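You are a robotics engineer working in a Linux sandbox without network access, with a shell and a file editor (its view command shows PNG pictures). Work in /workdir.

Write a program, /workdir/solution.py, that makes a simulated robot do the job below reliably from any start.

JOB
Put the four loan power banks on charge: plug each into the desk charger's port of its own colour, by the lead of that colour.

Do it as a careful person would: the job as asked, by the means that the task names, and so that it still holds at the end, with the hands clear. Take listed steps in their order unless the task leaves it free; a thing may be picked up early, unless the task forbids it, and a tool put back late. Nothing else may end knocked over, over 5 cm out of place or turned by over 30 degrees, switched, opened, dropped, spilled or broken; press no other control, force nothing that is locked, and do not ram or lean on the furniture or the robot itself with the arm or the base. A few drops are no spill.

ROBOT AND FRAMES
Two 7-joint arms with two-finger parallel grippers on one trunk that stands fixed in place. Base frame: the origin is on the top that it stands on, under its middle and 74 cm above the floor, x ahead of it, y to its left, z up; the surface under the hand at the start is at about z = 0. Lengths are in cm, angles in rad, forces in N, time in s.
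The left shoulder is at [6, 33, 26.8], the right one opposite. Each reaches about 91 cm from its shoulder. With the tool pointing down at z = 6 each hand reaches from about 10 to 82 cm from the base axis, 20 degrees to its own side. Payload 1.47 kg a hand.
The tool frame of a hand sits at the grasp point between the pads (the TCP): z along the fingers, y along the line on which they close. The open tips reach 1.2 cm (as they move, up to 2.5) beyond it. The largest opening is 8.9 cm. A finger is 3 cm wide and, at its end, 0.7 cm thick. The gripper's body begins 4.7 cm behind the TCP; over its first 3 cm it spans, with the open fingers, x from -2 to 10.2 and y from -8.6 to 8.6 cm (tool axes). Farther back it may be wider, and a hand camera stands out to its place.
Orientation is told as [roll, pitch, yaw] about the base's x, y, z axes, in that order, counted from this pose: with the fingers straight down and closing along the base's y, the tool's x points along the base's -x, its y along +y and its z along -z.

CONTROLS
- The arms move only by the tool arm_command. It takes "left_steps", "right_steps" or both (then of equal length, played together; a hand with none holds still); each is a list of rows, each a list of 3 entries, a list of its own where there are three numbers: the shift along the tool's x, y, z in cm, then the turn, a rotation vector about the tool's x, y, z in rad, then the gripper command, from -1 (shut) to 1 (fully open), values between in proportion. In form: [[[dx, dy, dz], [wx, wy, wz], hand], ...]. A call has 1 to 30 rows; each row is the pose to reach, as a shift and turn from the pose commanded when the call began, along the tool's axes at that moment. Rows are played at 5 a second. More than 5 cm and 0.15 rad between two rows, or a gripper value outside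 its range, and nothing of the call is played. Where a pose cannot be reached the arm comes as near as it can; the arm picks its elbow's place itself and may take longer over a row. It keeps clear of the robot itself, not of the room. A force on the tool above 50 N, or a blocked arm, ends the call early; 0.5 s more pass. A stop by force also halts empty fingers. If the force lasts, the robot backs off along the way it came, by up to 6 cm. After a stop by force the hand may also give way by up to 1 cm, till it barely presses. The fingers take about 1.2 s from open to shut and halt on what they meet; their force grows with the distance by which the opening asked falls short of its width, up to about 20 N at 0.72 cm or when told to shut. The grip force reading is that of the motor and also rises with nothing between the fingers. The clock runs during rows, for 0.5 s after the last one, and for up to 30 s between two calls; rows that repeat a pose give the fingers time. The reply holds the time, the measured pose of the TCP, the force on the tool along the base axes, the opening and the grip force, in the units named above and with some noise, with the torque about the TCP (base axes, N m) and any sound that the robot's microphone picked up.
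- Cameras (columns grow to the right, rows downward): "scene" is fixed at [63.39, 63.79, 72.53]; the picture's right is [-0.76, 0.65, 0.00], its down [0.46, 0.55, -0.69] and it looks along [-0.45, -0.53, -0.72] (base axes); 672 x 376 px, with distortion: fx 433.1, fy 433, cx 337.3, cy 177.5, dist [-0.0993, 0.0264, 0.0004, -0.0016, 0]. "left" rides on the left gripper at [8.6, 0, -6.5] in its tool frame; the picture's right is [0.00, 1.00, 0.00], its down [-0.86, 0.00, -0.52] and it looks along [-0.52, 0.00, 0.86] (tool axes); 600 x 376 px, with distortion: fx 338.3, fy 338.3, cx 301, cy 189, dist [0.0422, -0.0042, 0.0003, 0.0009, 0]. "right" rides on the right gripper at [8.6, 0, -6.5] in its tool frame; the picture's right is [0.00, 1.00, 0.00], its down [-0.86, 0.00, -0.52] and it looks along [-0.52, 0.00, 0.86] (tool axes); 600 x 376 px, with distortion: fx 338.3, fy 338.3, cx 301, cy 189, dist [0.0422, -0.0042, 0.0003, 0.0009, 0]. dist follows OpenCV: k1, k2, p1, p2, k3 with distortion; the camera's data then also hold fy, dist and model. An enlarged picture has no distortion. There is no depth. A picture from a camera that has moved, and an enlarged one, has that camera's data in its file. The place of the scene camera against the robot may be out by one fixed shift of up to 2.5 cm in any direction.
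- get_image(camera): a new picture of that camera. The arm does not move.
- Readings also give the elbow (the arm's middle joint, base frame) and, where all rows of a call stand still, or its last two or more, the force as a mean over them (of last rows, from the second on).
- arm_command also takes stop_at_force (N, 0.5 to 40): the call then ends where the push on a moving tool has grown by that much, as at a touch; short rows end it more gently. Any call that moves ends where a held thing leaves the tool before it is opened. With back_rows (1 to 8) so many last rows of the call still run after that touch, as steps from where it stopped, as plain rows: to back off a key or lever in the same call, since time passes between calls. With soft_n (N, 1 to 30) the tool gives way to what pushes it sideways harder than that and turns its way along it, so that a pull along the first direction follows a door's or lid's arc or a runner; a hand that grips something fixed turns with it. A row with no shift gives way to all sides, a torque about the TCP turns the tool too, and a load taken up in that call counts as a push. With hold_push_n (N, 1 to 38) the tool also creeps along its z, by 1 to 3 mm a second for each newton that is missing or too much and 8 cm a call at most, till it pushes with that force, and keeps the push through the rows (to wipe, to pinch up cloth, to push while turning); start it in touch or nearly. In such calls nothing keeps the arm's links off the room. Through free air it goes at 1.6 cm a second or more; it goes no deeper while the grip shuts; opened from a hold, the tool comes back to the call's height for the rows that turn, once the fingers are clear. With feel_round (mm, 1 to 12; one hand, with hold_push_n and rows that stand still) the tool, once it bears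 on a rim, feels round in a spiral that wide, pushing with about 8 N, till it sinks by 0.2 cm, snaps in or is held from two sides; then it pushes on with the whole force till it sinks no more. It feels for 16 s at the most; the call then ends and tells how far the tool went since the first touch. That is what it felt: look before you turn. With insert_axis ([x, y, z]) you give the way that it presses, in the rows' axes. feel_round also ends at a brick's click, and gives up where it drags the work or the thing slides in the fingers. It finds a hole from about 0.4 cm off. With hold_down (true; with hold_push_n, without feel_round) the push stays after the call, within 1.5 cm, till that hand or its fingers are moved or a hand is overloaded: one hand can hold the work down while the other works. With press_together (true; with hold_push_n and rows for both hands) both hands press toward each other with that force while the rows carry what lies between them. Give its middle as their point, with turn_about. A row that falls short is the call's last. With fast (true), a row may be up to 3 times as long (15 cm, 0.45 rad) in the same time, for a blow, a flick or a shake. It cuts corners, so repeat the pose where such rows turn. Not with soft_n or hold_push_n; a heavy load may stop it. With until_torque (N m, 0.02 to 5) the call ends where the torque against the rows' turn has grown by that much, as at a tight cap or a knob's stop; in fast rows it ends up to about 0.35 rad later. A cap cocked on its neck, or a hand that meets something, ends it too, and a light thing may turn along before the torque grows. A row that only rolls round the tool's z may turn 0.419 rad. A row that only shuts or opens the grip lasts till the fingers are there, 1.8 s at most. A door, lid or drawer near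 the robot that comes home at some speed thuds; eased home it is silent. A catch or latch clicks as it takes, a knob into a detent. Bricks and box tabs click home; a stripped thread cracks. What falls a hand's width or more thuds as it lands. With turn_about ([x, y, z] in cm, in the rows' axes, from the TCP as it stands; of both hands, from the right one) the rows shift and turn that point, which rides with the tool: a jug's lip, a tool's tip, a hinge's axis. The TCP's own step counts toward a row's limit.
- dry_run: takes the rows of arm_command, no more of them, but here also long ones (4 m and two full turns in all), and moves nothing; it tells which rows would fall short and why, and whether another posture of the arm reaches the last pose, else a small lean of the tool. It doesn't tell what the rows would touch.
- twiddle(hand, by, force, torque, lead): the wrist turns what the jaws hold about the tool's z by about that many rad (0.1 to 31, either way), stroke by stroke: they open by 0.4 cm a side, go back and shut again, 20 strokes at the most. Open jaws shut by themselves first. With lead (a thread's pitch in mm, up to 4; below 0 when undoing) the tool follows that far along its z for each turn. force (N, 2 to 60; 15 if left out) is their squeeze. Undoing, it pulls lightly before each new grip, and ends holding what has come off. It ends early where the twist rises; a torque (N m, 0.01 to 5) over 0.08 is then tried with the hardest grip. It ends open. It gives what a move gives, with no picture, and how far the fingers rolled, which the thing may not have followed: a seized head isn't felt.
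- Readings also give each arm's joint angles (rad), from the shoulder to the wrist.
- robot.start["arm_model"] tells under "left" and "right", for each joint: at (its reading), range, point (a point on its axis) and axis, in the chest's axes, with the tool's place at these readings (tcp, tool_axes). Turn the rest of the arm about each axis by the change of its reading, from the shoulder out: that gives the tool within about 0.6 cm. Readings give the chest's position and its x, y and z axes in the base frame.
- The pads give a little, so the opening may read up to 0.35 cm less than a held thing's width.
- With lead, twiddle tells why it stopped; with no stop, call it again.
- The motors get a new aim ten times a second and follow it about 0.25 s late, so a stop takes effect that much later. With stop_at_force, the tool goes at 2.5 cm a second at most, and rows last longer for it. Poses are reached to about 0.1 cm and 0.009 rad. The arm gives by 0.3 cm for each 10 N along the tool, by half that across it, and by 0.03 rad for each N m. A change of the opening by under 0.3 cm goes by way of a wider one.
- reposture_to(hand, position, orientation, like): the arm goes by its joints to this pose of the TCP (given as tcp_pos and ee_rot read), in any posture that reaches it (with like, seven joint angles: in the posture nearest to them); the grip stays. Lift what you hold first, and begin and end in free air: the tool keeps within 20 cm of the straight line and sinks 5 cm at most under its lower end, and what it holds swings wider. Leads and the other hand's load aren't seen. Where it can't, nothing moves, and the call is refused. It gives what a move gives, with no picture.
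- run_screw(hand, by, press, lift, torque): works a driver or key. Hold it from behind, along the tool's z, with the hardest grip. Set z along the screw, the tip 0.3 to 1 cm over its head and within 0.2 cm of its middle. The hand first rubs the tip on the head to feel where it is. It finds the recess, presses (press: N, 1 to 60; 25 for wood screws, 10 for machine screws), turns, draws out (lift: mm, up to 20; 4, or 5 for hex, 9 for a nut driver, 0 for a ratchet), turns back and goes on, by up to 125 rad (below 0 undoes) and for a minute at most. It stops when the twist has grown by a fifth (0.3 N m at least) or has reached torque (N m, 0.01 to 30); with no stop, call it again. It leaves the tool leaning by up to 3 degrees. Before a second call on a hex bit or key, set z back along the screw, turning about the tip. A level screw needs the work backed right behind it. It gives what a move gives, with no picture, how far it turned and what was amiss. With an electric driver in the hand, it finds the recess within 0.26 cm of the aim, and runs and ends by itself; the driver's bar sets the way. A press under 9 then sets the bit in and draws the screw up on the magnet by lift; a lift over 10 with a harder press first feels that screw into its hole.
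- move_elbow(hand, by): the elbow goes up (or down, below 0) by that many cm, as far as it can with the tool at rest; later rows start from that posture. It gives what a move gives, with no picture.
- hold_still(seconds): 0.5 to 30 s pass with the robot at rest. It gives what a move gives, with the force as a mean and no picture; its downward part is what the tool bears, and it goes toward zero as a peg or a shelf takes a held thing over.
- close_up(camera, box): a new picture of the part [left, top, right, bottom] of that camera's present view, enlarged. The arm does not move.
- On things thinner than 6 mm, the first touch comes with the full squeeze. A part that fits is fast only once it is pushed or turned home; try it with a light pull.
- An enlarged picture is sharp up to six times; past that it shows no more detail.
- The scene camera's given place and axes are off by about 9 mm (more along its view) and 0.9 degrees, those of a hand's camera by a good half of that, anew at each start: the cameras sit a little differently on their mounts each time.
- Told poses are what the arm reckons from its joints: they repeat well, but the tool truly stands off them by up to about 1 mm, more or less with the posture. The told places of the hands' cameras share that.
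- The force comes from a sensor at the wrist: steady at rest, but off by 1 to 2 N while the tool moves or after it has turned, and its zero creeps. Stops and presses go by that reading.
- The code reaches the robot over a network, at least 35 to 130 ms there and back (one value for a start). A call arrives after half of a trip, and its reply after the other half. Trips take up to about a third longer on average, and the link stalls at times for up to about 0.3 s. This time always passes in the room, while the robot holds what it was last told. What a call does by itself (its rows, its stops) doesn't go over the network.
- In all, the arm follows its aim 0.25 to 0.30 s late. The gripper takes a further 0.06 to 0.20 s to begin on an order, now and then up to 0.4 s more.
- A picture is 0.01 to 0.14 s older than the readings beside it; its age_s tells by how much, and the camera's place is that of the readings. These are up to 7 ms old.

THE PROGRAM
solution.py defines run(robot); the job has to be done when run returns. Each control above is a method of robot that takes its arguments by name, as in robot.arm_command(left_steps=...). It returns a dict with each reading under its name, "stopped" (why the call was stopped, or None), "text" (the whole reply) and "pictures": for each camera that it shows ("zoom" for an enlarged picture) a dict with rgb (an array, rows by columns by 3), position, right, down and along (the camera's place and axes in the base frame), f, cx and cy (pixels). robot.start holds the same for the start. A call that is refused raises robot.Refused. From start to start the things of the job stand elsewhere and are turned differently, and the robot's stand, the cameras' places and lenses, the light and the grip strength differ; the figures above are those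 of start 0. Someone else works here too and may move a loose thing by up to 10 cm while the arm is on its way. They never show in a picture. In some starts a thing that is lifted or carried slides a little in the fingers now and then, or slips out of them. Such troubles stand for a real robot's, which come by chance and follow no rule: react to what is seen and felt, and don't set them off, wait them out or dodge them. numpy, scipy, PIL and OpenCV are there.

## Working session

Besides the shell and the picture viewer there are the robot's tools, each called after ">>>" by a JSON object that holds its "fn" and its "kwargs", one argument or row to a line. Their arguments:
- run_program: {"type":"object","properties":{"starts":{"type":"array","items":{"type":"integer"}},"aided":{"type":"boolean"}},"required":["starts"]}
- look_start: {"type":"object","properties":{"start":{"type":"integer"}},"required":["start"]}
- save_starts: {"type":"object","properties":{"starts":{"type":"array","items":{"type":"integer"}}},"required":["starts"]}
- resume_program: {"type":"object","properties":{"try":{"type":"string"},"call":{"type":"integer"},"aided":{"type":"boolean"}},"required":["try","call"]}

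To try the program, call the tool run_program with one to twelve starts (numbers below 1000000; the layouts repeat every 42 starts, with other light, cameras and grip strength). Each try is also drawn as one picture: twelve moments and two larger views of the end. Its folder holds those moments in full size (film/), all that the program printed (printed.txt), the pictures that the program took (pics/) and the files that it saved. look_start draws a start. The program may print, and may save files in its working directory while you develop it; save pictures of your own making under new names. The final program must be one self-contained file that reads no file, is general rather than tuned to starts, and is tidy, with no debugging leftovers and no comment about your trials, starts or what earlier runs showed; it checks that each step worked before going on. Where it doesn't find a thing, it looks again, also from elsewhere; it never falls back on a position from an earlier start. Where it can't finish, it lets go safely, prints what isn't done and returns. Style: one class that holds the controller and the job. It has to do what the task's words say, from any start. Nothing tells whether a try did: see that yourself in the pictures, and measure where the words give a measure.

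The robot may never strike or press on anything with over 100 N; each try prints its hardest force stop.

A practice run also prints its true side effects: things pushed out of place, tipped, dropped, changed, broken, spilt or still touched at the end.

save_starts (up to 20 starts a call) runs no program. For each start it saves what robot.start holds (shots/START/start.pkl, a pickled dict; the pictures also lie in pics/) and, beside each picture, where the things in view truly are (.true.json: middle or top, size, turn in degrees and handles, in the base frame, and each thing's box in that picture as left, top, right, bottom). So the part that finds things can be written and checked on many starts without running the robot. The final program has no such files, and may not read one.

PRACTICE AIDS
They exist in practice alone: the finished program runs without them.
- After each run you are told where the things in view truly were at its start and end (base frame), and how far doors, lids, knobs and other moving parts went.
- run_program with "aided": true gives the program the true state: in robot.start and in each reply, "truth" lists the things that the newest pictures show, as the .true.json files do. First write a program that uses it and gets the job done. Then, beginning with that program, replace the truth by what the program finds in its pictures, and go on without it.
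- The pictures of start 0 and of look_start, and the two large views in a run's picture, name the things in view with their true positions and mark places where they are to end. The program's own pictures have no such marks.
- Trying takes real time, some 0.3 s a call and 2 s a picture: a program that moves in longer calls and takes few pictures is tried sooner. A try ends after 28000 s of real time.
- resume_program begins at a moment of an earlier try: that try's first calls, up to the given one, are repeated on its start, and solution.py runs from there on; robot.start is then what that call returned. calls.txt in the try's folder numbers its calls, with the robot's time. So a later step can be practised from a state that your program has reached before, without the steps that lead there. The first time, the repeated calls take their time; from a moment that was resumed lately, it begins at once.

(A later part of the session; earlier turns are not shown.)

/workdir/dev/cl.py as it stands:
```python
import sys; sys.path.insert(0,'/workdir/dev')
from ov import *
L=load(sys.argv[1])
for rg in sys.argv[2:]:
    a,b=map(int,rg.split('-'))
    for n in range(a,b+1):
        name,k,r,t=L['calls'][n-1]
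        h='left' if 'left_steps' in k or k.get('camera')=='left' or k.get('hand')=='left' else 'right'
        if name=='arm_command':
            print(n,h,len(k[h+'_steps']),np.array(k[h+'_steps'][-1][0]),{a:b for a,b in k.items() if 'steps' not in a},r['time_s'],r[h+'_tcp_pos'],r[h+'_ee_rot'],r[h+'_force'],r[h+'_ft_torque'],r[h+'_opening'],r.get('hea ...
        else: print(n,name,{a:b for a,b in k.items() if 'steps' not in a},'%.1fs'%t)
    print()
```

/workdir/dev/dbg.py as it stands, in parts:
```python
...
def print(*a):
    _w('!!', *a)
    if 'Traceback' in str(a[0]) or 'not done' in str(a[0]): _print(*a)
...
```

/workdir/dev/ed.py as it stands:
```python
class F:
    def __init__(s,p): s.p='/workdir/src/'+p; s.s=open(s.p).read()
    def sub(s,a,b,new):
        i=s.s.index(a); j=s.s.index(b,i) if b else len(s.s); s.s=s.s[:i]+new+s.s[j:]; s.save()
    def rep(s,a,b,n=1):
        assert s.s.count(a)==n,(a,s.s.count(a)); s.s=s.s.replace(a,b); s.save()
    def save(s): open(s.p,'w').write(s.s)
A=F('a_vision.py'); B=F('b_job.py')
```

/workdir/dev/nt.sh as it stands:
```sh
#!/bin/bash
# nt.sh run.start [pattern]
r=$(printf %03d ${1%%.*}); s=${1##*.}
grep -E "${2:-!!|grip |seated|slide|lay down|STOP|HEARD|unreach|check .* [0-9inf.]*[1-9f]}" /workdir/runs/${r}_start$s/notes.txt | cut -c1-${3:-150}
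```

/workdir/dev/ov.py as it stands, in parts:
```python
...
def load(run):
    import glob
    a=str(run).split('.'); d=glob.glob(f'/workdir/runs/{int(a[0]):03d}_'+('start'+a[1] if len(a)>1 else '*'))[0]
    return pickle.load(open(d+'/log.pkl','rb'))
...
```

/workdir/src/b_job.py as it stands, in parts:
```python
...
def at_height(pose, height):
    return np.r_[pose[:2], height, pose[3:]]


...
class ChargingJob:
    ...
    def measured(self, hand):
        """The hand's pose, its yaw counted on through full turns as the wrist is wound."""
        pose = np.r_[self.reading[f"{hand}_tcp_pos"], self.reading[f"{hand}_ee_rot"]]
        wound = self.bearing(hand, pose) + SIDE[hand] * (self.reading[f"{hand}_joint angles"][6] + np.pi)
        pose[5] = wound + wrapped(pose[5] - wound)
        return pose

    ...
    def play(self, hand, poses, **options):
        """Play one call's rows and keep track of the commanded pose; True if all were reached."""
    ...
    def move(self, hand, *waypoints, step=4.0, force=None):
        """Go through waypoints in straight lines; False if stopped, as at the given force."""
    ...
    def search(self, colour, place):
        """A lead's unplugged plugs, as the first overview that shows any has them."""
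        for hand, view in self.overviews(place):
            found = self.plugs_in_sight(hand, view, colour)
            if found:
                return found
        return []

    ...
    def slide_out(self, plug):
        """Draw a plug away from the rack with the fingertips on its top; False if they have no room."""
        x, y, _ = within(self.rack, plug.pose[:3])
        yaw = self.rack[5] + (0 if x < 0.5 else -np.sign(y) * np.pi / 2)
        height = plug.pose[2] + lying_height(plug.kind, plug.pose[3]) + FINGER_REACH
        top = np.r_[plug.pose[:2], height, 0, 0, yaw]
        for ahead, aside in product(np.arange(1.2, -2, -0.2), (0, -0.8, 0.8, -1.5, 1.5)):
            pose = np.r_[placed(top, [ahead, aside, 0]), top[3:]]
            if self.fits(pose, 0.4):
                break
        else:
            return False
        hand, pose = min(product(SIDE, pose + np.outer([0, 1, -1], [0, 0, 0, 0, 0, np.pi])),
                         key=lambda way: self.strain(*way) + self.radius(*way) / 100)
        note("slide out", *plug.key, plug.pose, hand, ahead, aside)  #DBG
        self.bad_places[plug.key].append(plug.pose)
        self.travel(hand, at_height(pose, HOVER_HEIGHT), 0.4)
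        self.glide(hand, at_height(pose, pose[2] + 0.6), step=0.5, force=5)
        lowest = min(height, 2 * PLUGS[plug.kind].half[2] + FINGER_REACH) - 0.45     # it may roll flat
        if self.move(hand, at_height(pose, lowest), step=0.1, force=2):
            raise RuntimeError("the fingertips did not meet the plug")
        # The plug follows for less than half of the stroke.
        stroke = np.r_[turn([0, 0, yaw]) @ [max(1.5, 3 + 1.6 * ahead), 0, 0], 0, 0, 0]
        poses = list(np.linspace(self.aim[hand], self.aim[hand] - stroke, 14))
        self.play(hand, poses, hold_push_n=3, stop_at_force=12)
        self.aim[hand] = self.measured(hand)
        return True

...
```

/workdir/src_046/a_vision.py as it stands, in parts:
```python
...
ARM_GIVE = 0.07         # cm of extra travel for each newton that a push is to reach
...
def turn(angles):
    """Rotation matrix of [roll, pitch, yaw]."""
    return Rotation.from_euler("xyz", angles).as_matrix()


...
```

View /workdir/v/t.png

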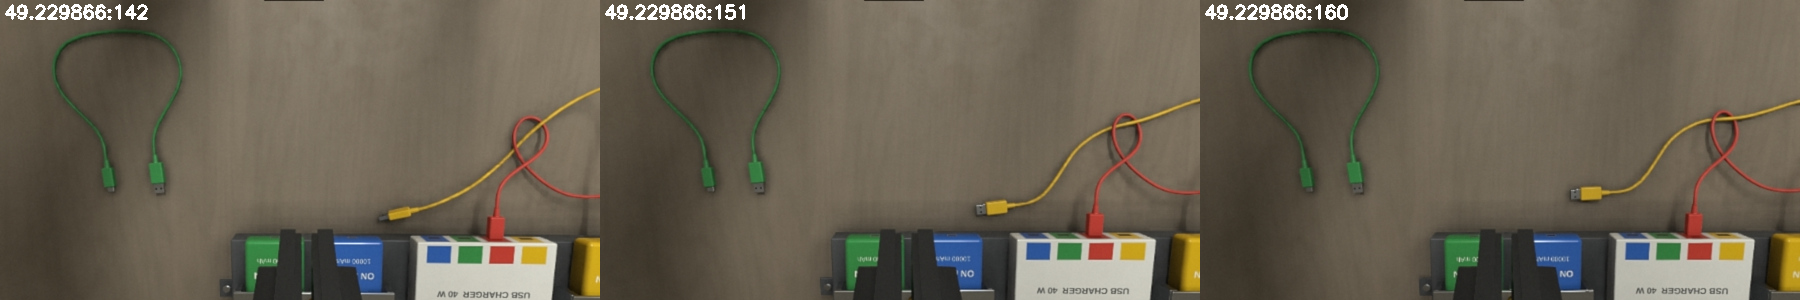

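```bash
cd /workdir && cat dev/build.sh; ls dev; dev/nt.sh 45.150223 'STOP|slide' 200; for d in runs/03[7-9]_* runs/04[1-69]_*; do grep -H "slide out" $d/notes.txt 2>/dev/null | sed 's/runs.//; s/.notes.txt//' | cut -c1-140; done
```

```text
#!/bin/bash
cd /workdir
if [ "$1" = final ]; then cat src/a_vision.py src/b_job.py | grep -v '#DBG' > solution.py
else cat src/a_vision.py src/b_job.py dev/dbg.py $1 > solution.py; fi
python3 -c "import ast;ast.parse(open('solution.py').read())"
ba.py
base.py
build.sh
cl.py
dbg.py
dist.py
ed.py
f_standoff.py
final_026.py
final_040.py
final_047.py
fit1.py
fit2.py
fit3.py
gap.py
gap2.py
geo.py
hds.py
hev.py
hpv.py
hv.py
iv.py
layouts.pkl
lint.py
lm.py
mont.py
near.py
near2.pkl
near2.py
nt.sh
ov.py
ovs.py
p0.npy
pred.pkl
pred.py
pred2.py
pv.py
screen.py
story.py
summ.py
t.py
t2.py
t3.py
t4.py
th.py
thsum.py
ti.py
ties.py
ties2.py
ties3.py
top.py
track.py
tv.py
vis.py
x1.py
x2.py
x3.py
x4.py
y0.pkl
[452 574s] slide out red small [39.612 11.81   0.4    0.     0.     1.621] left 1.0 0.8
[461 591s] slide out red small [36.857 12.309  0.4    0.     0.     1.809] left 1.2 0
[466 603s] STOP stopped in row 5 (left hand): the force on the tool passed its limit at 50 N (the readings are from after the stop); the commanded pose is now the measured one
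[470 606s] slide out red small [36.751 12.624  0.4    0.     0.     1.854] left 1.2 0
037_start315:[138 151s] slide out yellow wide [39.143  1.397  0.45   0.     0.    -1.95 ] left 1.2 0
037_start369:[91 92s] slide out red small [39.355 21.958  0.393 -0.003 -0.007  1.163] left 1.2 0
037_start449:[53 46s] slide out red small [39.541  7.004  0.4    0.     0.     1.24 ] left 1.0 0
037_start449:[187 224s] slide out yellow wide [ 38.736 -27.33    0.352   0.036   0.001  -1.64 ] right 1.2 0
038_start357:[176 190s] slide out yellow wide [39.186  1.288  0.45   0.     0.    -1.943] left 1.2 0
038_start379:[137 161s] slide out yellow wide [ 39.328 -30.699   0.45    0.      0.     -1.924] right 1.2 0
038_start421:[137 159s] slide out yellow wide [ 39.457 -30.724   0.45    0.      0.     -1.927] right 1.2 0
039_start357:[137 146s] slide out yellow wide [39.201  1.313  0.45   0.     0.    -1.95 ] left 1.2 0
039_start381:[110 112s] slide out yellow wide [ 39.466 -19.733   0.45    0.      0.     -1.264] right 1.2 0
041_start792918:[141 165s] slide out yellow wide [39.113 -8.682  0.45   0.     0.    -1.076] right 1.2 0
042_start118:[192 232s] slide out red small [40.837 15.06   0.4    0.     0.     1.629] left -0.2 0
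044_start29:[80 80s] slide out red small [39.616  7.102  0.4    0.     0.     1.223] left 1.0 0
044_start29:[149 169s] slide out yellow wide [ 38.837 -27.319   0.45    0.      0.     -1.633] right 1.2 0
044_start449:[80 85s] slide out red small [39.526  7.04   0.4    0.     0.     1.216] left 1.0 0
044_start449:[159 181s] slide out yellow wide [ 38.778 -27.304   0.352   0.046  -0.008  -1.643] right 1.2 0
044_start76:[82 83s] slide out red small [37.365 11.783  0.4    0.     0.     2.052] left 1.2 0
044_start84076:[83 82s] slide out red small [37.296 11.686  0.4    0.     0.     2.048] left 1.2 0
045_start150223:[452 574s] slide out red small [39.612 11.81   0.4    0.     0.     1.621] left 1.0 0.8
045_start150223:[461 591s] slide out red small [36.857 12.309  0.4    0.     0.     1.809] left 1.2 0
045_start150223:[470 606s] slide out red small [36.751 12.624  0.4    0.     0.     1.854] left 1.2 0
046_start208601:[80 84s] slide out red small [39.639  7.175  0.4    0.     0.     1.233] left 1.0 0
046_start849745:[137 163s] slide out yellow wide [ 39.215 -30.657   0.45    0.      0.     -1.925] right 1.2 0
049_start229866:[143 153s] slide out yellow wide [40.183 -8.26   0.8    1.571  0.    -1.344] right 0.4 0
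049_start229866:[152 169s] slide out yellow wide [39.791 -8.51   0.45   0.     0.    -1.44 ] right 0.6 0
```

```bash
cd /workdir && python3 dev/cl.py 45.150223 455-458; python3 dev/cl.py 45.150223 464-467;  python3 dev/cl.py 45.150223 473-476; cat dev/dbg.py; cat dev/x4.py
```

```text
455 left 16 [ 0.011 -0.027  7.073] {'stop_at_force': 5} 581.5 [40.66, 12.66, 3.89] [0.004, -0.004, -0.004] [0.1, 0.4, 0.1] [-0.05, 0.01, 0.0] 0.4   5.0s
456 left 12 [ 0.015 -0.017  1.038] {'stop_at_force': 2} 583.7 [40.69, 12.66, 3.44] [0.004, -0.004, -0.004] [-0.1, 0.1, 0.3] [0.01, -0.02, -0.01] 0.4  stopped in row 8 (left hand): the force on the tool changed  7.5s
457 left 14 [ 4.6   -0.002 -0.003] {'hold_push_n': 3} 587.2 [36.08, 12.59, 3.3] [0.0, -0.009, 0.004] [1.8, -0.1, 2.9] [-0.03, -0.04, 0.01] 0.4   14.4s
458 left 7 [ -0.114   0.    -12.699] {} 589.2 [36.07, 12.66, 15.9] [0.0, 0.004, 0.004] [0.1, 0.0, -0.4] [0.0, 0.02, 0.0] 0.4   6.8s

464 left 16 [ 0.005 -0.001  7.073] {'stop_at_force': 5} 598.5 [38.1, 12.26, 3.96] [0.0, -0.001, -0.007] [0.1, 0.1, 0.0] [-0.02, 0.01, 0.0] 0.4   5.6s
465 left 12 [0.013 0.014 1.059] {'stop_at_force': 2} 601.0 [38.01, 12.3, 3.31] [0.0, 0.0, -0.005] [0.0, 0.3, 0.7] [0.03, 0.01, -0.01] 0.13  stopped in row 9 (left hand): the force on the tool changed  8.7s
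466 left 14 [ 4.92  -0.003 -0.001] {'hold_push_n': 3} 602.6 [36.93, 12.28, 3.3] [0.0, 0.0, -0.007] [-0.5, -0.2, 1.1] [-0.03, -0.01, 0.0] 0.13  stopped in row 5 (left hand): the force on the tool passed i 6.0s
467 left 7 [  0.    0.  -12.7] {} 604.6 [37.1, 12.26, 16.04] [-0.002, -0.002, -0.007] [0.0, 0.2, -0.6] [-0.02, 0.01, 0.0] 0.33   7.8s

473 left 16 [0.001 0.007 7.061] {'stop_at_force': 5} 614.1 [37.9, 12.67, 3.94] [-0.003, 0.005, -0.007] [0.2, 0.0, 0.2] [0.0, 0.02, 0.0] 0.33   4.8s
474 left 12 [-0.017 -0.013  1.053] {'stop_at_force': 2} 616.6 [37.94, 12.6, 3.31] [0.0, 0.002, -0.002] [-0.1, 0.4, 0.7] [0.0, 0.0, 0.0] 0.33  stopped in row 9 (left hand): the force on the tool changed  6.6s
475 left 14 [ 4.92  -0.003  0.003] {'hold_push_n': 3} 620.6 [33.05, 12.59, 3.31] [0.0, -0.007, -0.002] [1.3, -0.6, 4.2] [-0.02, -0.1, -0.01] 0.36   13.8s
476 left 7 [ -0.089   0.    -12.69 ] {} 622.7 [33.11, 12.67, 15.86] [0.0, 0.007, -0.002] [-0.2, -0.1, -0.5] [0.01, -0.02, 0.0] 0.4   4.0s


# ---- development wrapper
import pickle as _pk, time as _tm, traceback as _tb
np.set_printoptions(precision=3, suppress=True, linewidth=200)
_L = dict(n=0, t=0, notes=[], calls=[], f=None)
_print = print
def print(*a):
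    _w('!!', *a)
    if 'Traceback' in str(a[0]) or 'not done' in str(a[0]): _print(*a)
def _w(*a):
    if _L['f'] is None: _L['f'] = open('notes.txt', 'w')
    _print(f"[{_L['n']} {_L['t']:.0f}s]", *[round(float(x), 3) if isinstance(x, (float, np.floating)) else x for x in a], file=_L['f'], flush=True)
def note(*a, view=None, **k):
    _w(*a)
    if view is not None:
        _L['notes'].append(dict(n=getattr(view, 'n', None), args=a, origin=view.origin, axes=view.axes, focal=view.focal, centre=view.centre, dist=view.dist, white=view.white, **k))
_mv = make_view
def make_view(picture, mount, white):
    v = _mv(picture, mount, white); v.n = picture.get('n', 0); v.white = white
    return v
class _Rob:
    def __init__(s, r): s._r = r; s.start = r.start; s.Refused = r.Refused
    def __getattr__(s, name):
        def call(**k):
            t = _tm.time(); r = getattr(s._r, name)(**k); _L['n'] += 1; _L['t'] = r.get('time_s', _L['t'])
            pics = {}
            for c, p in r.get('pictures', {}).items():
                p['n'] = _L['n']; pics[c] = dict(p, rgb=cv2.imencode('.jpg', p['rgb'][..., ::-1], [1, 97, cv2.IMWRITE_JPEG_SAMPLING_FACTOR, cv2.IMWRITE_JPEG_SAMPLING_FACTOR_444])[1])
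            _L['calls'].append((name, k, dict(r, pictures=pics), _tm.time() - t))
            if r.get('heard') and r['heard'] != 'snap': _w('HEARD', r['heard'])
            if r.get('stopped') and 'as much as was asked' not in r['stopped']: _w('STOP', r['stopped'])
            return r
        return call
def run(robot):
    t = _tm.time(); c = _tm.process_time()
    try:
        job = ChargingJob(_Rob(robot))
        if 'tweak' in globals(): tweak(job)
        job.run()
        _print('seated', len(job.seated), 'real %.0f cpu %.0f' % (_tm.time() - t, _tm.process_time() - c))
    except Exception:
        print(_tb.format_exc())
    finally:
        _pk.dump(dict(notes=_L['notes'], calls=_L['calls']), open('log.pkl', 'wb'))
def tweak(job):
    """emulated drops, slides in the fingers and stale sightings"""
    rng=np.random.default_rng(int(abs(job.reading['left_tcp_pos'][0]*1e3+job.reading['right_tcp_pos'][1]*1e5))+SEED)
    carry,close_on,inspect=job.carry,job.close_on,job.inspect
    def carry2(goal):
        if rng.random()>0.25: return carry(goal)
        hand=job.held.hand; way=job.carrying_route(job.held,job.aim[hand],goal)
        k=min(len(way),rng.integers(2,len(way)+2))
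        job.glide(hand,*way[:k],step=2.5); job.set_grip(hand,3.0); job.set_grip(hand,0)
        raise RuntimeError(f'X-DROP {k}/{len(way)}')
    def close2(grip,opening,least):
        u=rng.random()
        if grip.direct and u<0.3:
            s=rng.uniform(-0.6,0.6) if u>0.05 else 0; t=0 if u>0.05 else rng.uniform(0.5,3)
            d=np.r_[turn(grip.pose[3:])@[s,t,0],0,0,0]; print(f'X-SLIDE {-s:.2f} {t:.1f}')
            grip.pose=grip.pose+d; grip.plug.pose=grip.plug.pose+d
        return close_on(grip,opening,least)
    def inspect2(hand,plug):
        if rng.random()<0.08:
            d=rng.normal(0,2,2); print(f'X-MOVED {d}'); plug.pose=plug.pose+np.r_[d,0,0,0,0]
        return inspect(hand,plug)
    job.carry,job.close_on,job.inspect=carry2,close2,inspect2
SEED=0
```

```bash
cd /workdir && cat > solution.py <<'E'
def run(robot):
    g=2*0.4/8.89-1
    def show(r): print(r['right_tcp_pos'],r['right_force'],r['stopped'],r.get('heard'))
    show(robot.arm_command(right_steps=[[[0.28*i,0,0],[0,0,0],g] for i in range(9)],hold_push_n=3,stop_at_force=12))
    for k in range(5):
        show(robot.arm_command(right_steps=[[[0.28,0,0],[0,0,0],g]],hold_push_n=3,stop_at_force=12))
E
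```

```text
(no output)
```

>>> {"fn": "resume_program", "kwargs": {
  "try": "049_start229866",
  "call": 147
}}

```text
start 229866: the program ran to its end; ended at 169 s after 6 calls; force stops 0; side effects: loan lead yellow a is still touched; picture: runs/050_start229866/film.png
truly, at the start (base frame, cm): blue charging lead middle [25.2, 37.8, 0.2]; wide blue plug middle [36.9, 40.2, 0.5], turned -93.0 degrees; small blue plug middle [36.5, 34.3, 0.4], turned -93.0 degrees; red charging lead middle [26.4, 4.7, 0.3]; wide red plug middle [23.6, 16.1, 0.5], turned 0.0 degrees; yellow charging lead middle [30.4, -1.3, 0.3]; wide yellow plug middle [39.0, -9.3, 0.5], turned -150.0 degrees; small yellow plug middle [34.0, -12.7, 0.4], turned -147.0 degrees; green charging lead middle [24.6, -42.2, 0.2]; wide green plug middle [35.9, -38.3, 0.5], turned -86.0 degrees; small green plug middle [36.2, -44.3, 0.4], turned -86.0 degrees
truly, at the end (base frame, cm): blue charging lead middle [25.2, 37.8, 0.2]; wide blue plug middle [36.9, 40.2, 0.5], turned -93.0 degrees; small blue plug middle [36.5, 34.3, 0.4], turned -93.0 degrees; red charging lead middle [35.0, 10.4, 2.2]; wide red plug middle [41.8, 1.7, 4.2], turned -90.0 degrees; small red plug middle [41.6, 23.5, 4.2], turned -90.0 degrees; yellow charging lead middle [32.4, 8.4, 2.5]; wide yellow plug middle [38.2, -9.7, 0.8], turned -177.0 degrees; small yellow plug middle [41.6, 14.5, 4.2], turned -90.0 degrees; green charging lead middle [24.6, -42.2, 0.2]; wide green plug middle [35.9, -38.3, 0.5], turned -86.0 degrees; small green plug middle [36.2, -44.3, 0.4], turned -86.0 degrees
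[38.44, -8.29, 4.03] [0.4, -0.1, 0.5] None None
[38.24, -8.16, 4.03] [1.4, -1.0, 3.6] None None
[37.88, -8.19, 4.03] [1.2, 0.3, 2.4] None None
[37.59, -8.24, 4.05] [1.5, 0.0, 2.5] None None
[37.31, -8.23, 4.05] [1.7, -0.1, 2.5] None None
[37.15, -8.2, 4.03] [2.5, -0.2, 4.1] None None
```

```bash
cd /workdir && python3 - <<'E'
import pickle
c=pickle.load(open('runs/049_start229866/log.pkl','rb'))['calls']
name,k,r,_=c[147]
print(r['text'][:900])
open('solution.py','w').write(f'''
def run(robot):
    def show(r): print(r['time_s'],r['right_tcp_pos'],r['right_force'],r['stopped'],r.get('heard'))
    show(robot.arm_command(**{k!r}))
''')
E
```

```text
time_s: 165.3
left_tcp_pos: [30.05, 44.01, 32.03]
left_ee_rot: [0.0, -0.005, 0.696]
left_force: [1.7, 0.0, 0.9]
left_ft_torque: [0.01, 0.24, 0.01]
left_opening: 2.4
left_finger_force: 0.1
left_joint angles: [0.054, -0.801, -0.316, 2.396, -0.227, 1.518, -2.602]
left_elbow: [-11.38, 35.61, 50.79]
right_tcp_pos: [37.86, -8.26, 4.05]
right_ee_rot: [0.005, 0.002, -0.005]
right_force: [-0.3, 0.1, 0.2]
right_ft_torque: [0.02, -0.01, -0.01]
right_opening: 0.32
right_finger_force: 0.1
right_joint angles: [0.935, 0.152, -0.269, 2.494, 0.094, 0.501, -2.548]
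right_elbow: [12.7, -26.2, 54.99]
right joints allow a turn about the tool's z of: [6.283, -0.524]
chest position: [-0.0, 0.01, 26.8]
chest axes: [[1.0, 0.0, 0.0], [0.0, 1.0, 0.0], [0.0, 0.0, 1.0]]
stops so far: 1, the hardest at 50 N
stopped in row 13 (right hand): the force on the tool passed its limit at 50 N (the readings are from after the 
```

>>> {"fn": "resume_program", "kwargs": {
  "try": "049_start229866",
  "call": 147
}}

```text
start 229866: the program ran to its end; ended at 166 s after 1 calls; force stops 0; side effects: loan lead yellow a is still touched; picture: runs/051_start229866/film.png
truly, at the start (base frame, cm): blue charging lead middle [25.2, 37.8, 0.2]; wide blue plug middle [36.9, 40.2, 0.5], turned -93.0 degrees; small blue plug middle [36.5, 34.3, 0.4], turned -93.0 degrees; red charging lead middle [26.4, 4.7, 0.3]; wide red plug middle [23.6, 16.1, 0.5], turned 0.0 degrees; yellow charging lead middle [30.4, -1.3, 0.3]; wide yellow plug middle [39.0, -9.3, 0.5], turned -150.0 degrees; small yellow plug middle [34.0, -12.7, 0.4], turned -147.0 degrees; green charging lead middle [24.6, -42.2, 0.2]; wide green plug middle [35.9, -38.3, 0.5], turned -86.0 degrees; small green plug middle [36.2, -44.3, 0.4], turned -86.0 degrees
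truly, at the end (base frame, cm): blue charging lead middle [25.2, 37.8, 0.2]; wide blue plug middle [36.9, 40.2, 0.5], turned -93.0 degrees; small blue plug middle [36.5, 34.3, 0.4], turned -93.0 degrees; red charging lead middle [35.0, 10.4, 2.2]; wide red plug middle [41.8, 1.7, 4.2], turned -90.0 degrees; small red plug middle [41.6, 23.5, 4.2], turned -90.0 degrees; yellow charging lead middle [32.4, 8.4, 2.5]; wide yellow plug middle [38.2, -9.7, 0.8], turned -177.0 degrees; small yellow plug middle [41.6, 14.5, 4.2], turned -90.0 degrees; green charging lead middle [24.6, -42.2, 0.2]; wide green plug middle [35.9, -38.3, 0.5], turned -86.0 degrees; small green plug middle [36.2, -44.3, 0.4], turned -86.0 degrees
165.6 [37.06, -8.17, 4.03] [1.6, -0.7, 2.7] None None
```

```bash
cd /workdir && cat > solution.py <<'E'
def run(robot):
    g=2*0.4/8.89-1
    def go(pts,**k):
        r=robot.arm_command(right_steps=[[list(p),[0,0,0],g] for p in pts],**k)
        print(r['right_tcp_pos'],r['right_force'],r['stopped'],r.get('heard'))
    go([(0,0,0.2)]*3,stop_at_force=12)
    for k in range(3):
        go([(0.3*i,0,0) for i in range(1,5)],stop_at_force=12)
    go([(0,0,-2),(4,-2,-2),(6,-5,-2),(6,-5,-0.2)])
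    go([(0.28*i,0,0) for i in range(14)],hold_push_n=3,stop_at_force=12)
E
```

```text
(no output)
```

>>> {"fn": "resume_program", "kwargs": {
  "try": "049_start229866",
  "call": 147
}}

```text
start 229866: the program ran to its end; ended at 172 s after 6 calls; force stops 0; side effects: none; picture: runs/052_start229866/film.png
truly, at the start (base frame, cm): blue charging lead middle [25.2, 37.8, 0.2]; wide blue plug middle [36.9, 40.2, 0.5], turned -93.0 degrees; small blue plug middle [36.5, 34.3, 0.4], turned -93.0 degrees; red charging lead middle [26.4, 4.7, 0.3]; wide red plug middle [23.6, 16.1, 0.5], turned 0.0 degrees; yellow charging lead middle [30.4, -1.3, 0.3]; wide yellow plug middle [39.0, -9.3, 0.5], turned -150.0 degrees; small yellow plug middle [34.0, -12.7, 0.4], turned -147.0 degrees; green charging lead middle [24.6, -42.2, 0.2]; wide green plug middle [35.9, -38.3, 0.5], turned -86.0 degrees; small green plug middle [36.2, -44.3, 0.4], turned -86.0 degrees
truly, at the end (base frame, cm): blue charging lead middle [25.2, 37.8, 0.2]; wide blue plug middle [36.9, 40.2, 0.5], turned -93.0 degrees; small blue plug middle [36.5, 34.3, 0.4], turned -93.0 degrees; red charging lead middle [35.1, 10.4, 2.1]; wide red plug middle [41.8, 1.7, 4.2], turned -90.0 degrees; small red plug middle [41.6, 23.5, 4.2], turned -90.0 degrees; yellow charging lead middle [32.7, 8.6, 2.2]; wide yellow plug middle [39.9, -8.8, 0.5], turned -5.0 degrees; small yellow plug middle [41.6, 14.5, 4.2], turned -90.0 degrees; green charging lead middle [24.6, -42.2, 0.2]; wide green plug middle [35.9, -38.3, 0.5], turned -86.0 degrees; small green plug middle [36.2, -44.3, 0.4], turned -86.0 degrees
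[40.66, -8.2, 4.04] [-1.4, -0.8, 4.2] None None
[39.61, -8.21, 4.03] [1.9, -0.4, 3.9] None None
[38.42, -8.22, 4.05] [1.8, -0.6, 4.5] None None
[37.17, -8.2, 4.05] [2.4, -0.8, 4.4] None None
[31.02, -13.24, 4.05] [-0.1, -0.1, 0.1] None None
[27.58, -13.14, 2.45] [2.2, -1.2, 4.2] None None
```

```bash
cd /workdir && cat > solution.py <<'E'
def run(robot):
    g=2*0.4/8.89-1
    def go(pts,**k):
        r=robot.arm_command(right_steps=[[list(p),[0,0,0],g] for p in pts],**k)
        print(r['right_tcp_pos'],r['right_force'],r['stopped'],r.get('heard'))
    go([(0.28*i,0,0) for i in range(24)],hold_push_n=3,stop_at_force=12)
E
```

```text
(no output)
```

>>> {"fn": "resume_program", "kwargs": {
  "try": "049_start229866",
  "call": 147
}}

```text
start 229866: the program ran to its end; ended at 168 s after 1 calls; force stops 0; side effects: none; picture: runs/053_start229866/film.png
truly, at the start (base frame, cm): blue charging lead middle [25.2, 37.8, 0.2]; wide blue plug middle [36.9, 40.2, 0.5], turned -93.0 degrees; small blue plug middle [36.5, 34.3, 0.4], turned -93.0 degrees; red charging lead middle [26.4, 4.7, 0.3]; wide red plug middle [23.6, 16.1, 0.5], turned 0.0 degrees; yellow charging lead middle [30.4, -1.3, 0.3]; wide yellow plug middle [39.0, -9.3, 0.5], turned -150.0 degrees; small yellow plug middle [34.0, -12.7, 0.4], turned -147.0 degrees; green charging lead middle [24.6, -42.2, 0.2]; wide green plug middle [35.9, -38.3, 0.5], turned -86.0 degrees; small green plug middle [36.2, -44.3, 0.4], turned -86.0 degrees
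truly, at the end (base frame, cm): blue charging lead middle [25.2, 37.8, 0.2]; wide blue plug middle [36.9, 40.2, 0.5], turned -93.0 degrees; small blue plug middle [36.5, 34.3, 0.4], turned -93.0 degrees; red charging lead middle [35.1, 10.5, 2.1]; wide red plug middle [41.8, 1.7, 4.2], turned -90.0 degrees; small red plug middle [41.6, 23.5, 4.2], turned -90.0 degrees; yellow charging lead middle [32.2, 8.2, 2.8]; wide yellow plug middle [38.1, -9.9, 1.1], turned -83.0 degrees; small yellow plug middle [41.6, 14.5, 4.2], turned -90.0 degrees; green charging lead middle [24.6, -42.2, 0.2]; wide green plug middle [35.9, -38.3, 0.5], turned -86.0 degrees; small green plug middle [36.2, -44.3, 0.4], turned -86.0 degrees
[34.19, -8.2, 3.5] [0.0, -0.2, -0.3] None None
```

```bash
cd /workdir && PYTHONPATH=dev python3 - <<'E'
from ed import *
B.rep('''        # The plug follows for less than half of the stroke.
        stroke = np.r_[turn([0, 0, yaw]) @ [max(1.5, 3 + 1.6 * ahead), 0, 0], 0, 0, 0]
        poses = list(np.linspace(self.aim[hand], self.aim[hand] - stroke, 14))
        self.play(hand, poses, hold_push_n=3, stop_at_force=12)
        self.aim[hand] = self.measured(hand)
''','''        pressed = at_height(self.aim[hand], self.aim[hand][2] - 3 * ARM_GIVE)
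        # The plug follows for less than half of the stroke.
        stroke = np.r_[turn([0, 0, yaw]) @ [max(1.5, 3 + 1.6 * ahead), 0, 0], 0, 0, 0]
        self.move(hand, pressed, pressed - stroke, step=0.3, force=12)
''')
E
dev/build.sh; python3 - <<'E'
import random,glob,re
used={int(re.search(r'start(\d+)',d)[1]) for d in glob.glob('/workdir/runs/*start*')}
random.seed(5400)
def pick(L):
    while True:
        n=random.randrange(1000,23000)*42+L
        if n not in used and not 700000<=n<700020: return n
print([pick(L) for L in (29,29,29,1,1,21,3,34,0,0,0,33)])
E
```

```text
[874007, 569927, 295919, 700435, 344695, 634221, 129573, 561448, 279846, 844200, 934038, 409071]
```

>>> {"fn": "run_program", "kwargs": {
  "starts": [874007,569927,295919,700435,344695,634221,129573,561448,279846,844200,934038,409071]
}}

```text
start 874007: the program ran to its end; ended at 557 s after 431 calls; force stops 0; side effects: none; picture: runs/054_start874007/film.png
truly, at the start (base frame, cm): blue charging lead middle [42.0, 36.7, 0.2]; wide blue plug middle [49.7, 45.9, 0.5], turned -55.0 degrees; small blue plug middle [53.0, 40.9, 0.4], turned -55.0 degrees; red charging lead middle [33.2, -2.4, 0.2]; wide red plug middle [34.1, 9.5, 0.5], turned -19.0 degrees; small red plug middle [39.7, 7.4, 0.4], turned -19.0 degrees; yellow charging lead middle [36.3, -15.6, 0.2]; wide yellow plug middle [38.7, -27.9, 0.5], turned 176.0 degrees; small yellow plug middle [32.7, -27.3, 0.4], turned 176.0 degrees; green charging lead middle [33.2, -39.2, 0.2]; wide green plug middle [44.3, -43.5, 0.5], turned -126.0 degrees; small green plug middle [40.7, -48.3, 0.4], turned -126.0 degrees
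truly, at the end (base frame, cm): blue charging lead middle [30.3, -10.2, 1.8]; wide blue plug middle [41.8, -5.1, 4.2], turned -90.0 degrees; small blue plug middle [41.6, -14.5, 4.2], turned -90.0 degrees; red charging lead middle [33.5, 9.7, 2.7]; wide red plug middle [41.8, 1.7, 4.2], turned -90.0 degrees; small red plug middle [41.6, 23.5, 4.2], turned -90.0 degrees; yellow charging lead middle [31.7, 10.4, 2.1]; wide yellow plug middle [41.8, 5.1, 4.2], turned -90.0 degrees; small yellow plug middle [41.6, 14.5, 4.2], turned -90.0 degrees; green charging lead middle [30.7, -12.6, 1.5]; wide green plug middle [41.8, -1.7, 4.2], turned -90.0 degrees; small green plug middle [41.6, -23.5, 4.1], turned -90.0 degrees
seated 8 real 857 cpu 20

start 569927: the program ran to its end; ended at 510 s after 406 calls; force stops 0; side effects: none; picture: runs/054_start569927/film.png
truly, at the start (base frame, cm): blue charging lead middle [42.0, 36.7, 0.2]; wide blue plug middle [49.7, 45.9, 0.5], turned -55.0 degrees; small blue plug middle [53.0, 40.9, 0.4], turned -55.0 degrees; red charging lead middle [33.2, -2.4, 0.2]; wide red plug middle [34.1, 9.5, 0.5], turned -19.0 degrees; small red plug middle [39.7, 7.4, 0.4], turned -19.0 degrees; yellow charging lead middle [36.3, -15.6, 0.2]; wide yellow plug middle [38.7, -27.9, 0.5], turned 176.0 degrees; small yellow plug middle [32.7, -27.3, 0.4], turned 176.0 degrees; green charging lead middle [33.2, -39.2, 0.2]; wide green plug middle [44.3, -43.5, 0.5], turned -126.0 degrees; small green plug middle [40.7, -48.3, 0.4], turned -126.0 degrees
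truly, at the end (base frame, cm): blue charging lead middle [30.3, -10.2, 1.8]; wide blue plug middle [41.8, -5.1, 4.2], turned -90.0 degrees; small blue plug middle [41.6, -14.5, 4.2], turned -90.0 degrees; red charging lead middle [33.5, 9.7, 2.7]; wide red plug middle [41.8, 1.7, 4.2], turned -90.0 degrees; small red plug middle [41.6, 23.5, 4.2], turned -90.0 degrees; yellow charging lead middle [31.7, 10.4, 2.1]; wide yellow plug middle [41.8, 5.1, 4.2], turned -90.0 degrees; small yellow plug middle [41.6, 14.5, 4.2], turned -90.0 degrees; green charging lead middle [30.7, -12.6, 1.7]; wide green plug middle [41.8, -1.7, 4.2], turned -90.0 degrees; small green plug middle [41.6, -23.5, 4.2], turned -90.0 degrees
seated 8 real 854 cpu 18

start 295919: the program ran to its end; ended at 540 s after 434 calls; force stops 0; side effects: none; picture: runs/054_start295919/film.png
truly, at the start (base frame, cm): blue charging lead middle [42.0, 36.7, 0.2]; wide blue plug middle [49.7, 45.9, 0.5], turned -55.0 degrees; small blue plug middle [53.0, 40.9, 0.4], turned -55.0 degrees; red charging lead middle [33.2, -2.4, 0.2]; wide red plug middle [34.1, 9.5, 0.5], turned -19.0 degrees; small red plug middle [39.7, 7.4, 0.4], turned -19.0 degrees; yellow charging lead middle [36.3, -15.6, 0.2]; wide yellow plug middle [38.7, -27.9, 0.5], turned 176.0 degrees; small yellow plug middle [32.7, -27.3, 0.4], turned 176.0 degrees; green charging lead middle [33.2, -39.2, 0.2]; wide green plug middle [44.3, -43.5, 0.5], turned -126.0 degrees; small green plug middle [40.7, -48.3, 0.4], turned -126.0 degrees
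truly, at the end (base frame, cm): blue charging lead middle [30.3, -10.2, 1.8]; wide blue plug middle [41.8, -5.1, 4.2], turned -90.0 degrees; small blue plug middle [41.6, -14.5, 4.2], turned -90.0 degrees; red charging lead middle [33.7, 9.6, 2.6]; wide red plug middle [41.8, 1.7, 4.2], turned -90.0 degrees; small red plug middle [41.6, 23.5, 4.2], turned -90.0 degrees; yellow charging lead middle [31.7, 10.2, 2.0]; wide yellow plug middle [41.8, 5.1, 4.2], turned -90.0 degrees; small yellow plug middle [41.6, 14.5, 4.2], turned -90.0 degrees; green charging lead middle [30.7, -12.6, 1.6]; wide green plug middle [41.8, -1.7, 4.2], turned -90.0 degrees; small green plug middle [41.6, -23.5, 4.2], turned -90.0 degrees
seated 8 real 873 cpu 20

start 700435: the program ran to its end; ended at 497 s after 364 calls; force stops 0; side effects: none; picture: runs/054_start700435/film.png
truly, at the start (base frame, cm): blue charging lead middle [21.1, 30.4, 0.2]; wide blue plug middle [32.8, 32.9, 0.5], turned -92.0 degrees; small blue plug middle [32.3, 26.9, 0.4], turned -92.0 degrees; red charging lead middle [36.1, -3.1, 0.2]; wide red plug middle [32.6, 7.7, 0.5], turned 15.0 degrees; small red plug middle [38.4, 9.0, 0.4], turned 15.0 degrees; yellow charging lead middle [36.5, -18.7, 0.2]; wide yellow plug middle [39.1, -31.3, 0.5], turned 159.0 degrees; small yellow plug middle [33.5, -29.0, 0.4], turned 159.0 degrees; green charging lead middle [20.7, -52.3, 0.2]; wide green plug middle [28.1, -42.9, 0.5], turned -53.0 degrees; small green plug middle [31.6, -47.7, 0.4], turned -53.0 degrees
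truly, at the end (base frame, cm): blue charging lead middle [30.2, -19.1, 1.8]; wide blue plug middle [41.8, -15.1, 4.2], turned -90.0 degrees; small blue plug middle [41.6, -24.5, 4.2], turned -90.0 degrees; red charging lead middle [33.8, 0.2, 2.7]; wide red plug middle [41.8, -8.3, 4.2], turned -90.0 degrees; small red plug middle [41.6, 13.5, 4.2], turned -90.0 degrees; yellow charging lead middle [32.0, -0.6, 2.2]; wide yellow plug middle [41.8, -4.9, 4.2], turned -90.0 degrees; small yellow plug middle [41.6, 4.5, 4.2], turned -90.0 degrees; green charging lead middle [30.7, -22.4, 1.7]; wide green plug middle [41.8, -11.7, 4.2], turned -90.0 degrees; small green plug middle [41.6, -33.5, 4.2], turned -90.0 degrees
seated 8 real 812 cpu 16

start 344695: the program ran to its end; ended at 483 s after 364 calls; force stops 0; side effects: none; picture: runs/054_start344695/film.png
truly, at the start (base frame, cm): blue charging lead middle [21.1, 30.4, 0.2]; wide blue plug middle [32.8, 32.9, 0.5], turned -92.0 degrees; small blue plug middle [32.4, 26.9, 0.4], turned -92.0 degrees; red charging lead middle [36.1, -3.2, 0.2]; wide red plug middle [32.6, 7.7, 0.5], turned 15.0 degrees; small red plug middle [38.5, 9.0, 0.4], turned 15.0 degrees; yellow charging lead middle [36.5, -18.7, 0.2]; wide yellow plug middle [39.1, -31.3, 0.5], turned 159.0 degrees; small yellow plug middle [33.5, -29.0, 0.4], turned 159.0 degrees; green charging lead middle [20.6, -52.3, 0.2]; wide green plug middle [28.1, -42.9, 0.5], turned -53.0 degrees; small green plug middle [31.5, -47.8, 0.4], turned -53.0 degrees
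truly, at the end (base frame, cm): blue charging lead middle [30.2, -19.1, 1.8]; wide blue plug middle [41.8, -15.1, 4.2], turned -90.0 degrees; small blue plug middle [41.6, -24.5, 4.2], turned -90.0 degrees; red charging lead middle [33.7, 0.2, 2.7]; wide red plug middle [41.8, -8.3, 4.2], turned -90.0 degrees; small red plug middle [41.6, 13.5, 4.2], turned -90.0 degrees; yellow charging lead middle [32.0, -0.6, 2.2]; wide yellow plug middle [41.8, -4.9, 4.2], turned -90.0 degrees; small yellow plug middle [41.6, 4.5, 4.2], turned -90.0 degrees; green charging lead middle [30.7, -22.4, 1.6]; wide green plug middle [41.8, -11.7, 4.2], turned -90.0 degrees; small green plug middle [41.6, -33.5, 4.2], turned -90.0 degrees
seated 8 real 788 cpu 16

start 634221: the program ran to its end; ended at 464 s after 371 calls; force stops 0; side effects: none; picture: runs/054_start634221/film.png
truly, at the start (base frame, cm): blue charging lead middle [44.4, 49.2, 0.2]; wide blue plug middle [55.3, 54.1, 0.5], turned -80.0 degrees; small blue plug middle [56.1, 48.1, 0.4], turned -80.0 degrees; red charging lead middle [34.6, 14.4, 0.2]; wide red plug middle [28.8, 24.9, 0.5], turned 14.0 degrees; small red plug middle [34.7, 26.2, 0.4], turned 14.0 degrees; yellow charging lead middle [34.3, 7.2, 0.4]; wide yellow plug middle [39.2, 0.6, 0.5], turned 149.0 degrees; small yellow plug middle [34.1, 3.8, 0.4], turned 149.0 degrees; green charging lead middle [33.0, -23.0, 0.2]; wide green plug middle [44.5, -26.5, 0.5], turned -122.0 degrees; small green plug middle [41.2, -31.5, 0.4], turned -122.0 degrees
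truly, at the end (base frame, cm): blue charging lead middle [30.3, -0.2, 1.8]; wide blue plug middle [41.8, 4.9, 4.2], turned -90.0 degrees; small blue plug middle [41.6, -4.5, 4.2], turned -90.0 degrees; red charging lead middle [34.0, 19.9, 2.4]; wide red plug middle [41.8, 11.7, 4.2], turned -90.0 degrees; small red plug middle [41.6, 33.5, 4.2], turned -90.0 degrees; yellow charging lead middle [35.7, 18.2, 2.7]; wide yellow plug middle [41.8, 15.1, 4.2], turned -90.0 degrees; small yellow plug middle [41.6, 24.5, 4.2], turned -90.0 degrees; green charging lead middle [30.7, -2.5, 1.6]; wide green plug middle [41.8, 8.3, 4.2], turned -90.0 degrees; small green plug middle [41.6, -13.5, 4.2], turned -90.0 degrees
seated 8 real 769 cpu 17

start 129573: the program ran to its end; ended at 459 s after 373 calls; force stops 0; side effects: none; picture: runs/054_start129573/film.png
truly, at the start (base frame, cm): blue charging lead middle [39.9, 36.6, 0.2]; wide blue plug middle [49.9, 43.2, 0.5], turned -71.0 degrees; small blue plug middle [51.7, 37.5, 0.4], turned -71.0 degrees; red charging lead middle [33.4, 0.3, 0.3]; wide red plug middle [28.4, 11.0, 0.5], turned 12.0 degrees; small red plug middle [34.3, 12.1, 0.4], turned 12.0 degrees; yellow charging lead middle [32.9, -10.4, 0.3]; wide yellow plug middle [39.6, -20.5, 0.5], turned -159.0 degrees; small yellow plug middle [33.8, -21.9, 0.4], turned -164.0 degrees; green charging lead middle [36.4, -40.1, 0.2]; wide green plug middle [48.4, -39.8, 0.5], turned -103.0 degrees; small green plug middle [46.9, -45.6, 0.4], turned -103.0 degrees
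truly, at the end (base frame, cm): blue charging lead middle [30.3, -10.1, 1.8]; wide blue plug middle [41.8, -5.1, 4.2], turned -90.0 degrees; small blue plug middle [41.6, -14.5, 4.2], turned -90.0 degrees; red charging lead middle [35.2, 10.3, 2.3]; wide red plug middle [41.8, 1.7, 4.2], turned -90.0 degrees; small red plug middle [41.6, 23.5, 4.2], turned -90.0 degrees; yellow charging lead middle [34.1, 9.9, 2.1]; wide yellow plug middle [41.8, 5.1, 4.2], turned -90.0 degrees; small yellow plug middle [41.6, 14.5, 4.2], turned -90.0 degrees; green charging lead middle [30.7, -12.6, 1.7]; wide green plug middle [41.8, -1.7, 4.2], turned -90.0 degrees; small green plug middle [41.6, -23.5, 4.2], turned -90.0 degrees
seated 8 real 744 cpu 16

start 561448: the program ran to its end; ended at 479 s after 401 calls; force stops 0; side effects: none; picture: runs/054_start561448/film.png
truly, at the start (base frame, cm): blue charging lead middle [41.2, 45.1, 0.2]; wide blue plug middle [52.9, 42.5, 0.5], turned -118.0 degrees; small blue plug middle [50.0, 37.2, 0.4], turned -118.0 degrees; red charging lead middle [33.0, 2.3, 0.2]; wide red plug middle [31.8, 9.4, 0.5], turned 27.0 degrees; small red plug middle [37.2, 12.0, 0.4], turned 27.0 degrees; yellow charging lead middle [25.3, -7.1, 0.2]; wide yellow plug middle [31.2, -17.5, 0.5], turned -165.0 degrees; small yellow plug middle [25.3, -18.9, 0.4], turned -165.0 degrees; green charging lead middle [32.9, -41.3, 0.2]; wide green plug middle [44.3, -37.5, 0.5], turned -87.0 degrees; small green plug middle [44.5, -43.5, 0.4], turned -87.0 degrees
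truly, at the end (base frame, cm): blue charging lead middle [30.3, -10.1, 1.8]; wide blue plug middle [41.8, -5.1, 4.2], turned -90.0 degrees; small blue plug middle [41.6, -14.5, 4.2], turned -90.0 degrees; red charging lead middle [36.3, 10.5, 2.0]; wide red plug middle [41.8, 1.7, 4.2], turned -90.0 degrees; small red plug middle [41.6, 23.5, 4.2], turned -90.0 degrees; yellow charging lead middle [32.5, 11.3, 2.1]; wide yellow plug middle [41.8, 5.1, 4.2], turned -90.0 degrees; small yellow plug middle [41.6, 14.5, 4.2], turned -90.0 degrees; green charging lead middle [30.7, -12.5, 1.7]; wide green plug middle [41.8, -1.7, 4.2], turned -90.0 degrees; small green plug middle [41.6, -23.5, 4.2], turned -90.0 degrees
seated 8 real 807 cpu 18

start 279846: the program ran to its end; ended at 423 s after 357 calls; force stops 0; side effects: none; picture: runs/054_start279846/film.png
truly, at the start (base frame, cm): blue charging lead middle [25.2, 37.8, 0.2]; wide blue plug middle [36.9, 40.2, 0.5], turned -93.0 degrees; small blue plug middle [36.5, 34.3, 0.4], turned -93.0 degrees; red charging lead middle [26.4, 4.7, 0.3]; wide red plug middle [23.6, 16.1, 0.5], turned 0.0 degrees; small red plug middle [29.6, 16.2, 0.4], turned 0.0 degrees; yellow charging lead middle [30.4, -1.3, 0.3]; wide yellow plug middle [39.0, -9.3, 0.5], turned -150.0 degrees; small yellow plug middle [34.0, -12.7, 0.4], turned -147.0 degrees; green charging lead middle [24.6, -42.2, 0.2]; wide green plug middle [35.9, -38.3, 0.5], turned -86.0 degrees; small green plug middle [36.2, -44.3, 0.4], turned -86.0 degrees
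truly, at the end (base frame, cm): blue charging lead middle [30.3, -10.1, 1.8]; wide blue plug middle [41.8, -5.1, 4.2], turned -90.0 degrees; small blue plug middle [41.6, -14.5, 4.2], turned -90.0 degrees; red charging lead middle [35.1, 10.3, 1.8]; wide red plug middle [41.8, 1.7, 4.2], turned -90.0 degrees; small red plug middle [41.6, 23.5, 4.2], turned -90.0 degrees; yellow charging lead middle [32.2, 10.3, 2.8]; wide yellow plug middle [41.8, 5.1, 4.2], turned -90.0 degrees; small yellow plug middle [41.6, 14.5, 4.2], turned -90.0 degrees; green charging lead middle [30.7, -12.5, 1.7]; wide green plug middle [41.8, -1.7, 4.2], turned -90.0 degrees; small green plug middle [41.6, -23.5, 4.2], turned -90.0 degrees
seated 8 real 698 cpu 16

start 844200: the program ran to its end; ended at 385 s after 338 calls; force stops 0; side effects: none; picture: runs/054_start844200/film.png
truly, at the start (base frame, cm): blue charging lead middle [25.2, 37.8, 0.2]; wide blue plug middle [36.9, 40.2, 0.5], turned -93.0 degrees; small blue plug middle [36.5, 34.3, 0.4], turned -93.0 degrees; red charging lead middle [26.4, 4.7, 0.3]; wide red plug middle [23.6, 16.1, 0.5], turned 0.0 degrees; small red plug middle [29.6, 16.2, 0.4], turned 0.0 degrees; yellow charging lead middle [30.4, -1.3, 0.3]; wide yellow plug middle [39.0, -9.3, 0.5], turned -150.0 degrees; small yellow plug middle [34.0, -12.7, 0.4], turned -147.0 degrees; green charging lead middle [24.6, -42.2, 0.2]; wide green plug middle [35.9, -38.3, 0.5], turned -86.0 degrees; small green plug middle [36.2, -44.3, 0.4], turned -86.0 degrees
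truly, at the end (base frame, cm): blue charging lead middle [30.3, -10.1, 1.8]; wide blue plug middle [41.8, -5.1, 4.2], turned -90.0 degrees; small blue plug middle [41.6, -14.5, 4.2], turned -90.0 degrees; red charging lead middle [35.0, 10.4, 1.9]; wide red plug middle [41.8, 1.7, 4.2], turned -90.0 degrees; small red plug middle [41.6, 23.5, 4.2], turned -90.0 degrees; yellow charging lead middle [32.4, 10.1, 2.6]; wide yellow plug middle [41.8, 5.1, 4.2], turned -90.0 degrees; small yellow plug middle [41.6, 14.5, 4.2], turned -90.0 degrees; green charging lead middle [30.7, -12.5, 1.6]; wide green plug middle [41.8, -1.7, 4.2], turned -90.0 degrees; small green plug middle [41.6, -23.5, 4.2], turned -90.0 degrees
seated 8 real 669 cpu 15

start 934038: the program ran to its end; ended at 423 s after 363 calls; force stops 0; side effects: none; picture: runs/054_start934038/film.png
truly, at the start (base frame, cm): blue charging lead middle [25.2, 37.8, 0.2]; wide blue plug middle [36.9, 40.2, 0.5], turned -93.0 degrees; small blue plug middle [36.5, 34.3, 0.4], turned -93.0 degrees; red charging lead middle [26.4, 4.7, 0.3]; wide red plug middle [23.6, 16.1, 0.5], turned 0.0 degrees; small red plug middle [29.6, 16.2, 0.4], turned 0.0 degrees; yellow charging lead middle [30.4, -1.3, 0.3]; wide yellow plug middle [39.0, -9.3, 0.5], turned -150.0 degrees; small yellow plug middle [34.0, -12.7, 0.4], turned -147.0 degrees; green charging lead middle [24.6, -42.2, 0.2]; wide green plug middle [35.9, -38.3, 0.5], turned -86.0 degrees; small green plug middle [36.2, -44.3, 0.4], turned -86.0 degrees
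truly, at the end (base frame, cm): blue charging lead middle [30.3, -10.1, 1.8]; wide blue plug middle [41.8, -5.1, 4.2], turned -90.0 degrees; small blue plug middle [41.6, -14.6, 4.2], turned -90.0 degrees; red charging lead middle [35.1, 10.4, 2.0]; wide red plug middle [41.8, 1.7, 4.2], turned -90.0 degrees; small red plug middle [41.6, 23.5, 4.2], turned -90.0 degrees; yellow charging lead middle [32.4, 10.0, 2.7]; wide yellow plug middle [41.8, 5.1, 4.2], turned -90.0 degrees; small yellow plug middle [41.6, 14.5, 4.2], turned -90.0 degrees; green charging lead middle [30.7, -12.5, 1.6]; wide green plug middle [41.8, -1.7, 4.2], turned -90.0 degrees; small green plug middle [41.6, -23.5, 4.2], turned -90.0 degrees
seated 8 real 733 cpu 17

start 409071: the program ran to its end; ended at 526 s after 409 calls; force stops 0; side effects: none; picture: runs/054_start409071/film.png
truly, at the start (base frame, cm): blue charging lead middle [38.4, 44.2, 0.2]; wide blue plug middle [49.9, 41.2, 0.5], turned -119.0 degrees; small blue plug middle [46.9, 36.1, 0.4], turned -119.0 degrees; red charging lead middle [32.8, 12.6, 0.2]; wide red plug middle [33.9, 24.5, 0.5], turned -20.0 degrees; small red plug middle [39.5, 22.3, 0.4], turned -20.0 degrees; yellow charging lead middle [36.1, -2.9, 0.2]; wide yellow plug middle [40.2, -14.8, 0.5], turned 174.0 degrees; small yellow plug middle [34.2, -13.9, 0.4], turned 174.0 degrees; green charging lead middle [31.2, -46.9, 0.2]; wide green plug middle [41.7, -41.1, 0.5], turned -76.0 degrees; small green plug middle [43.0, -46.9, 0.4], turned -76.0 degrees
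truly, at the end (base frame, cm): blue charging lead middle [30.2, -9.7, 1.8]; wide blue plug middle [41.8, -5.1, 4.2], turned -90.0 degrees; small blue plug middle [41.6, -14.5, 4.2], turned -90.0 degrees; red charging lead middle [35.7, 11.4, 2.5]; wide red plug middle [41.8, 1.7, 4.2], turned -90.0 degrees; small red plug middle [41.6, 23.5, 4.2], turned -90.0 degrees; yellow charging lead middle [34.5, 13.9, 1.8]; wide yellow plug middle [41.8, 5.1, 4.2], turned -90.0 degrees; small yellow plug middle [41.6, 14.5, 4.2], turned -90.0 degrees; green charging lead middle [30.7, -12.5, 1.6]; wide green plug middle [41.8, -1.7, 4.2], turned -90.0 degrees; small green plug middle [41.6, -23.5, 4.2], turned -90.0 degrees
seated 8 real 844 cpu 19
```

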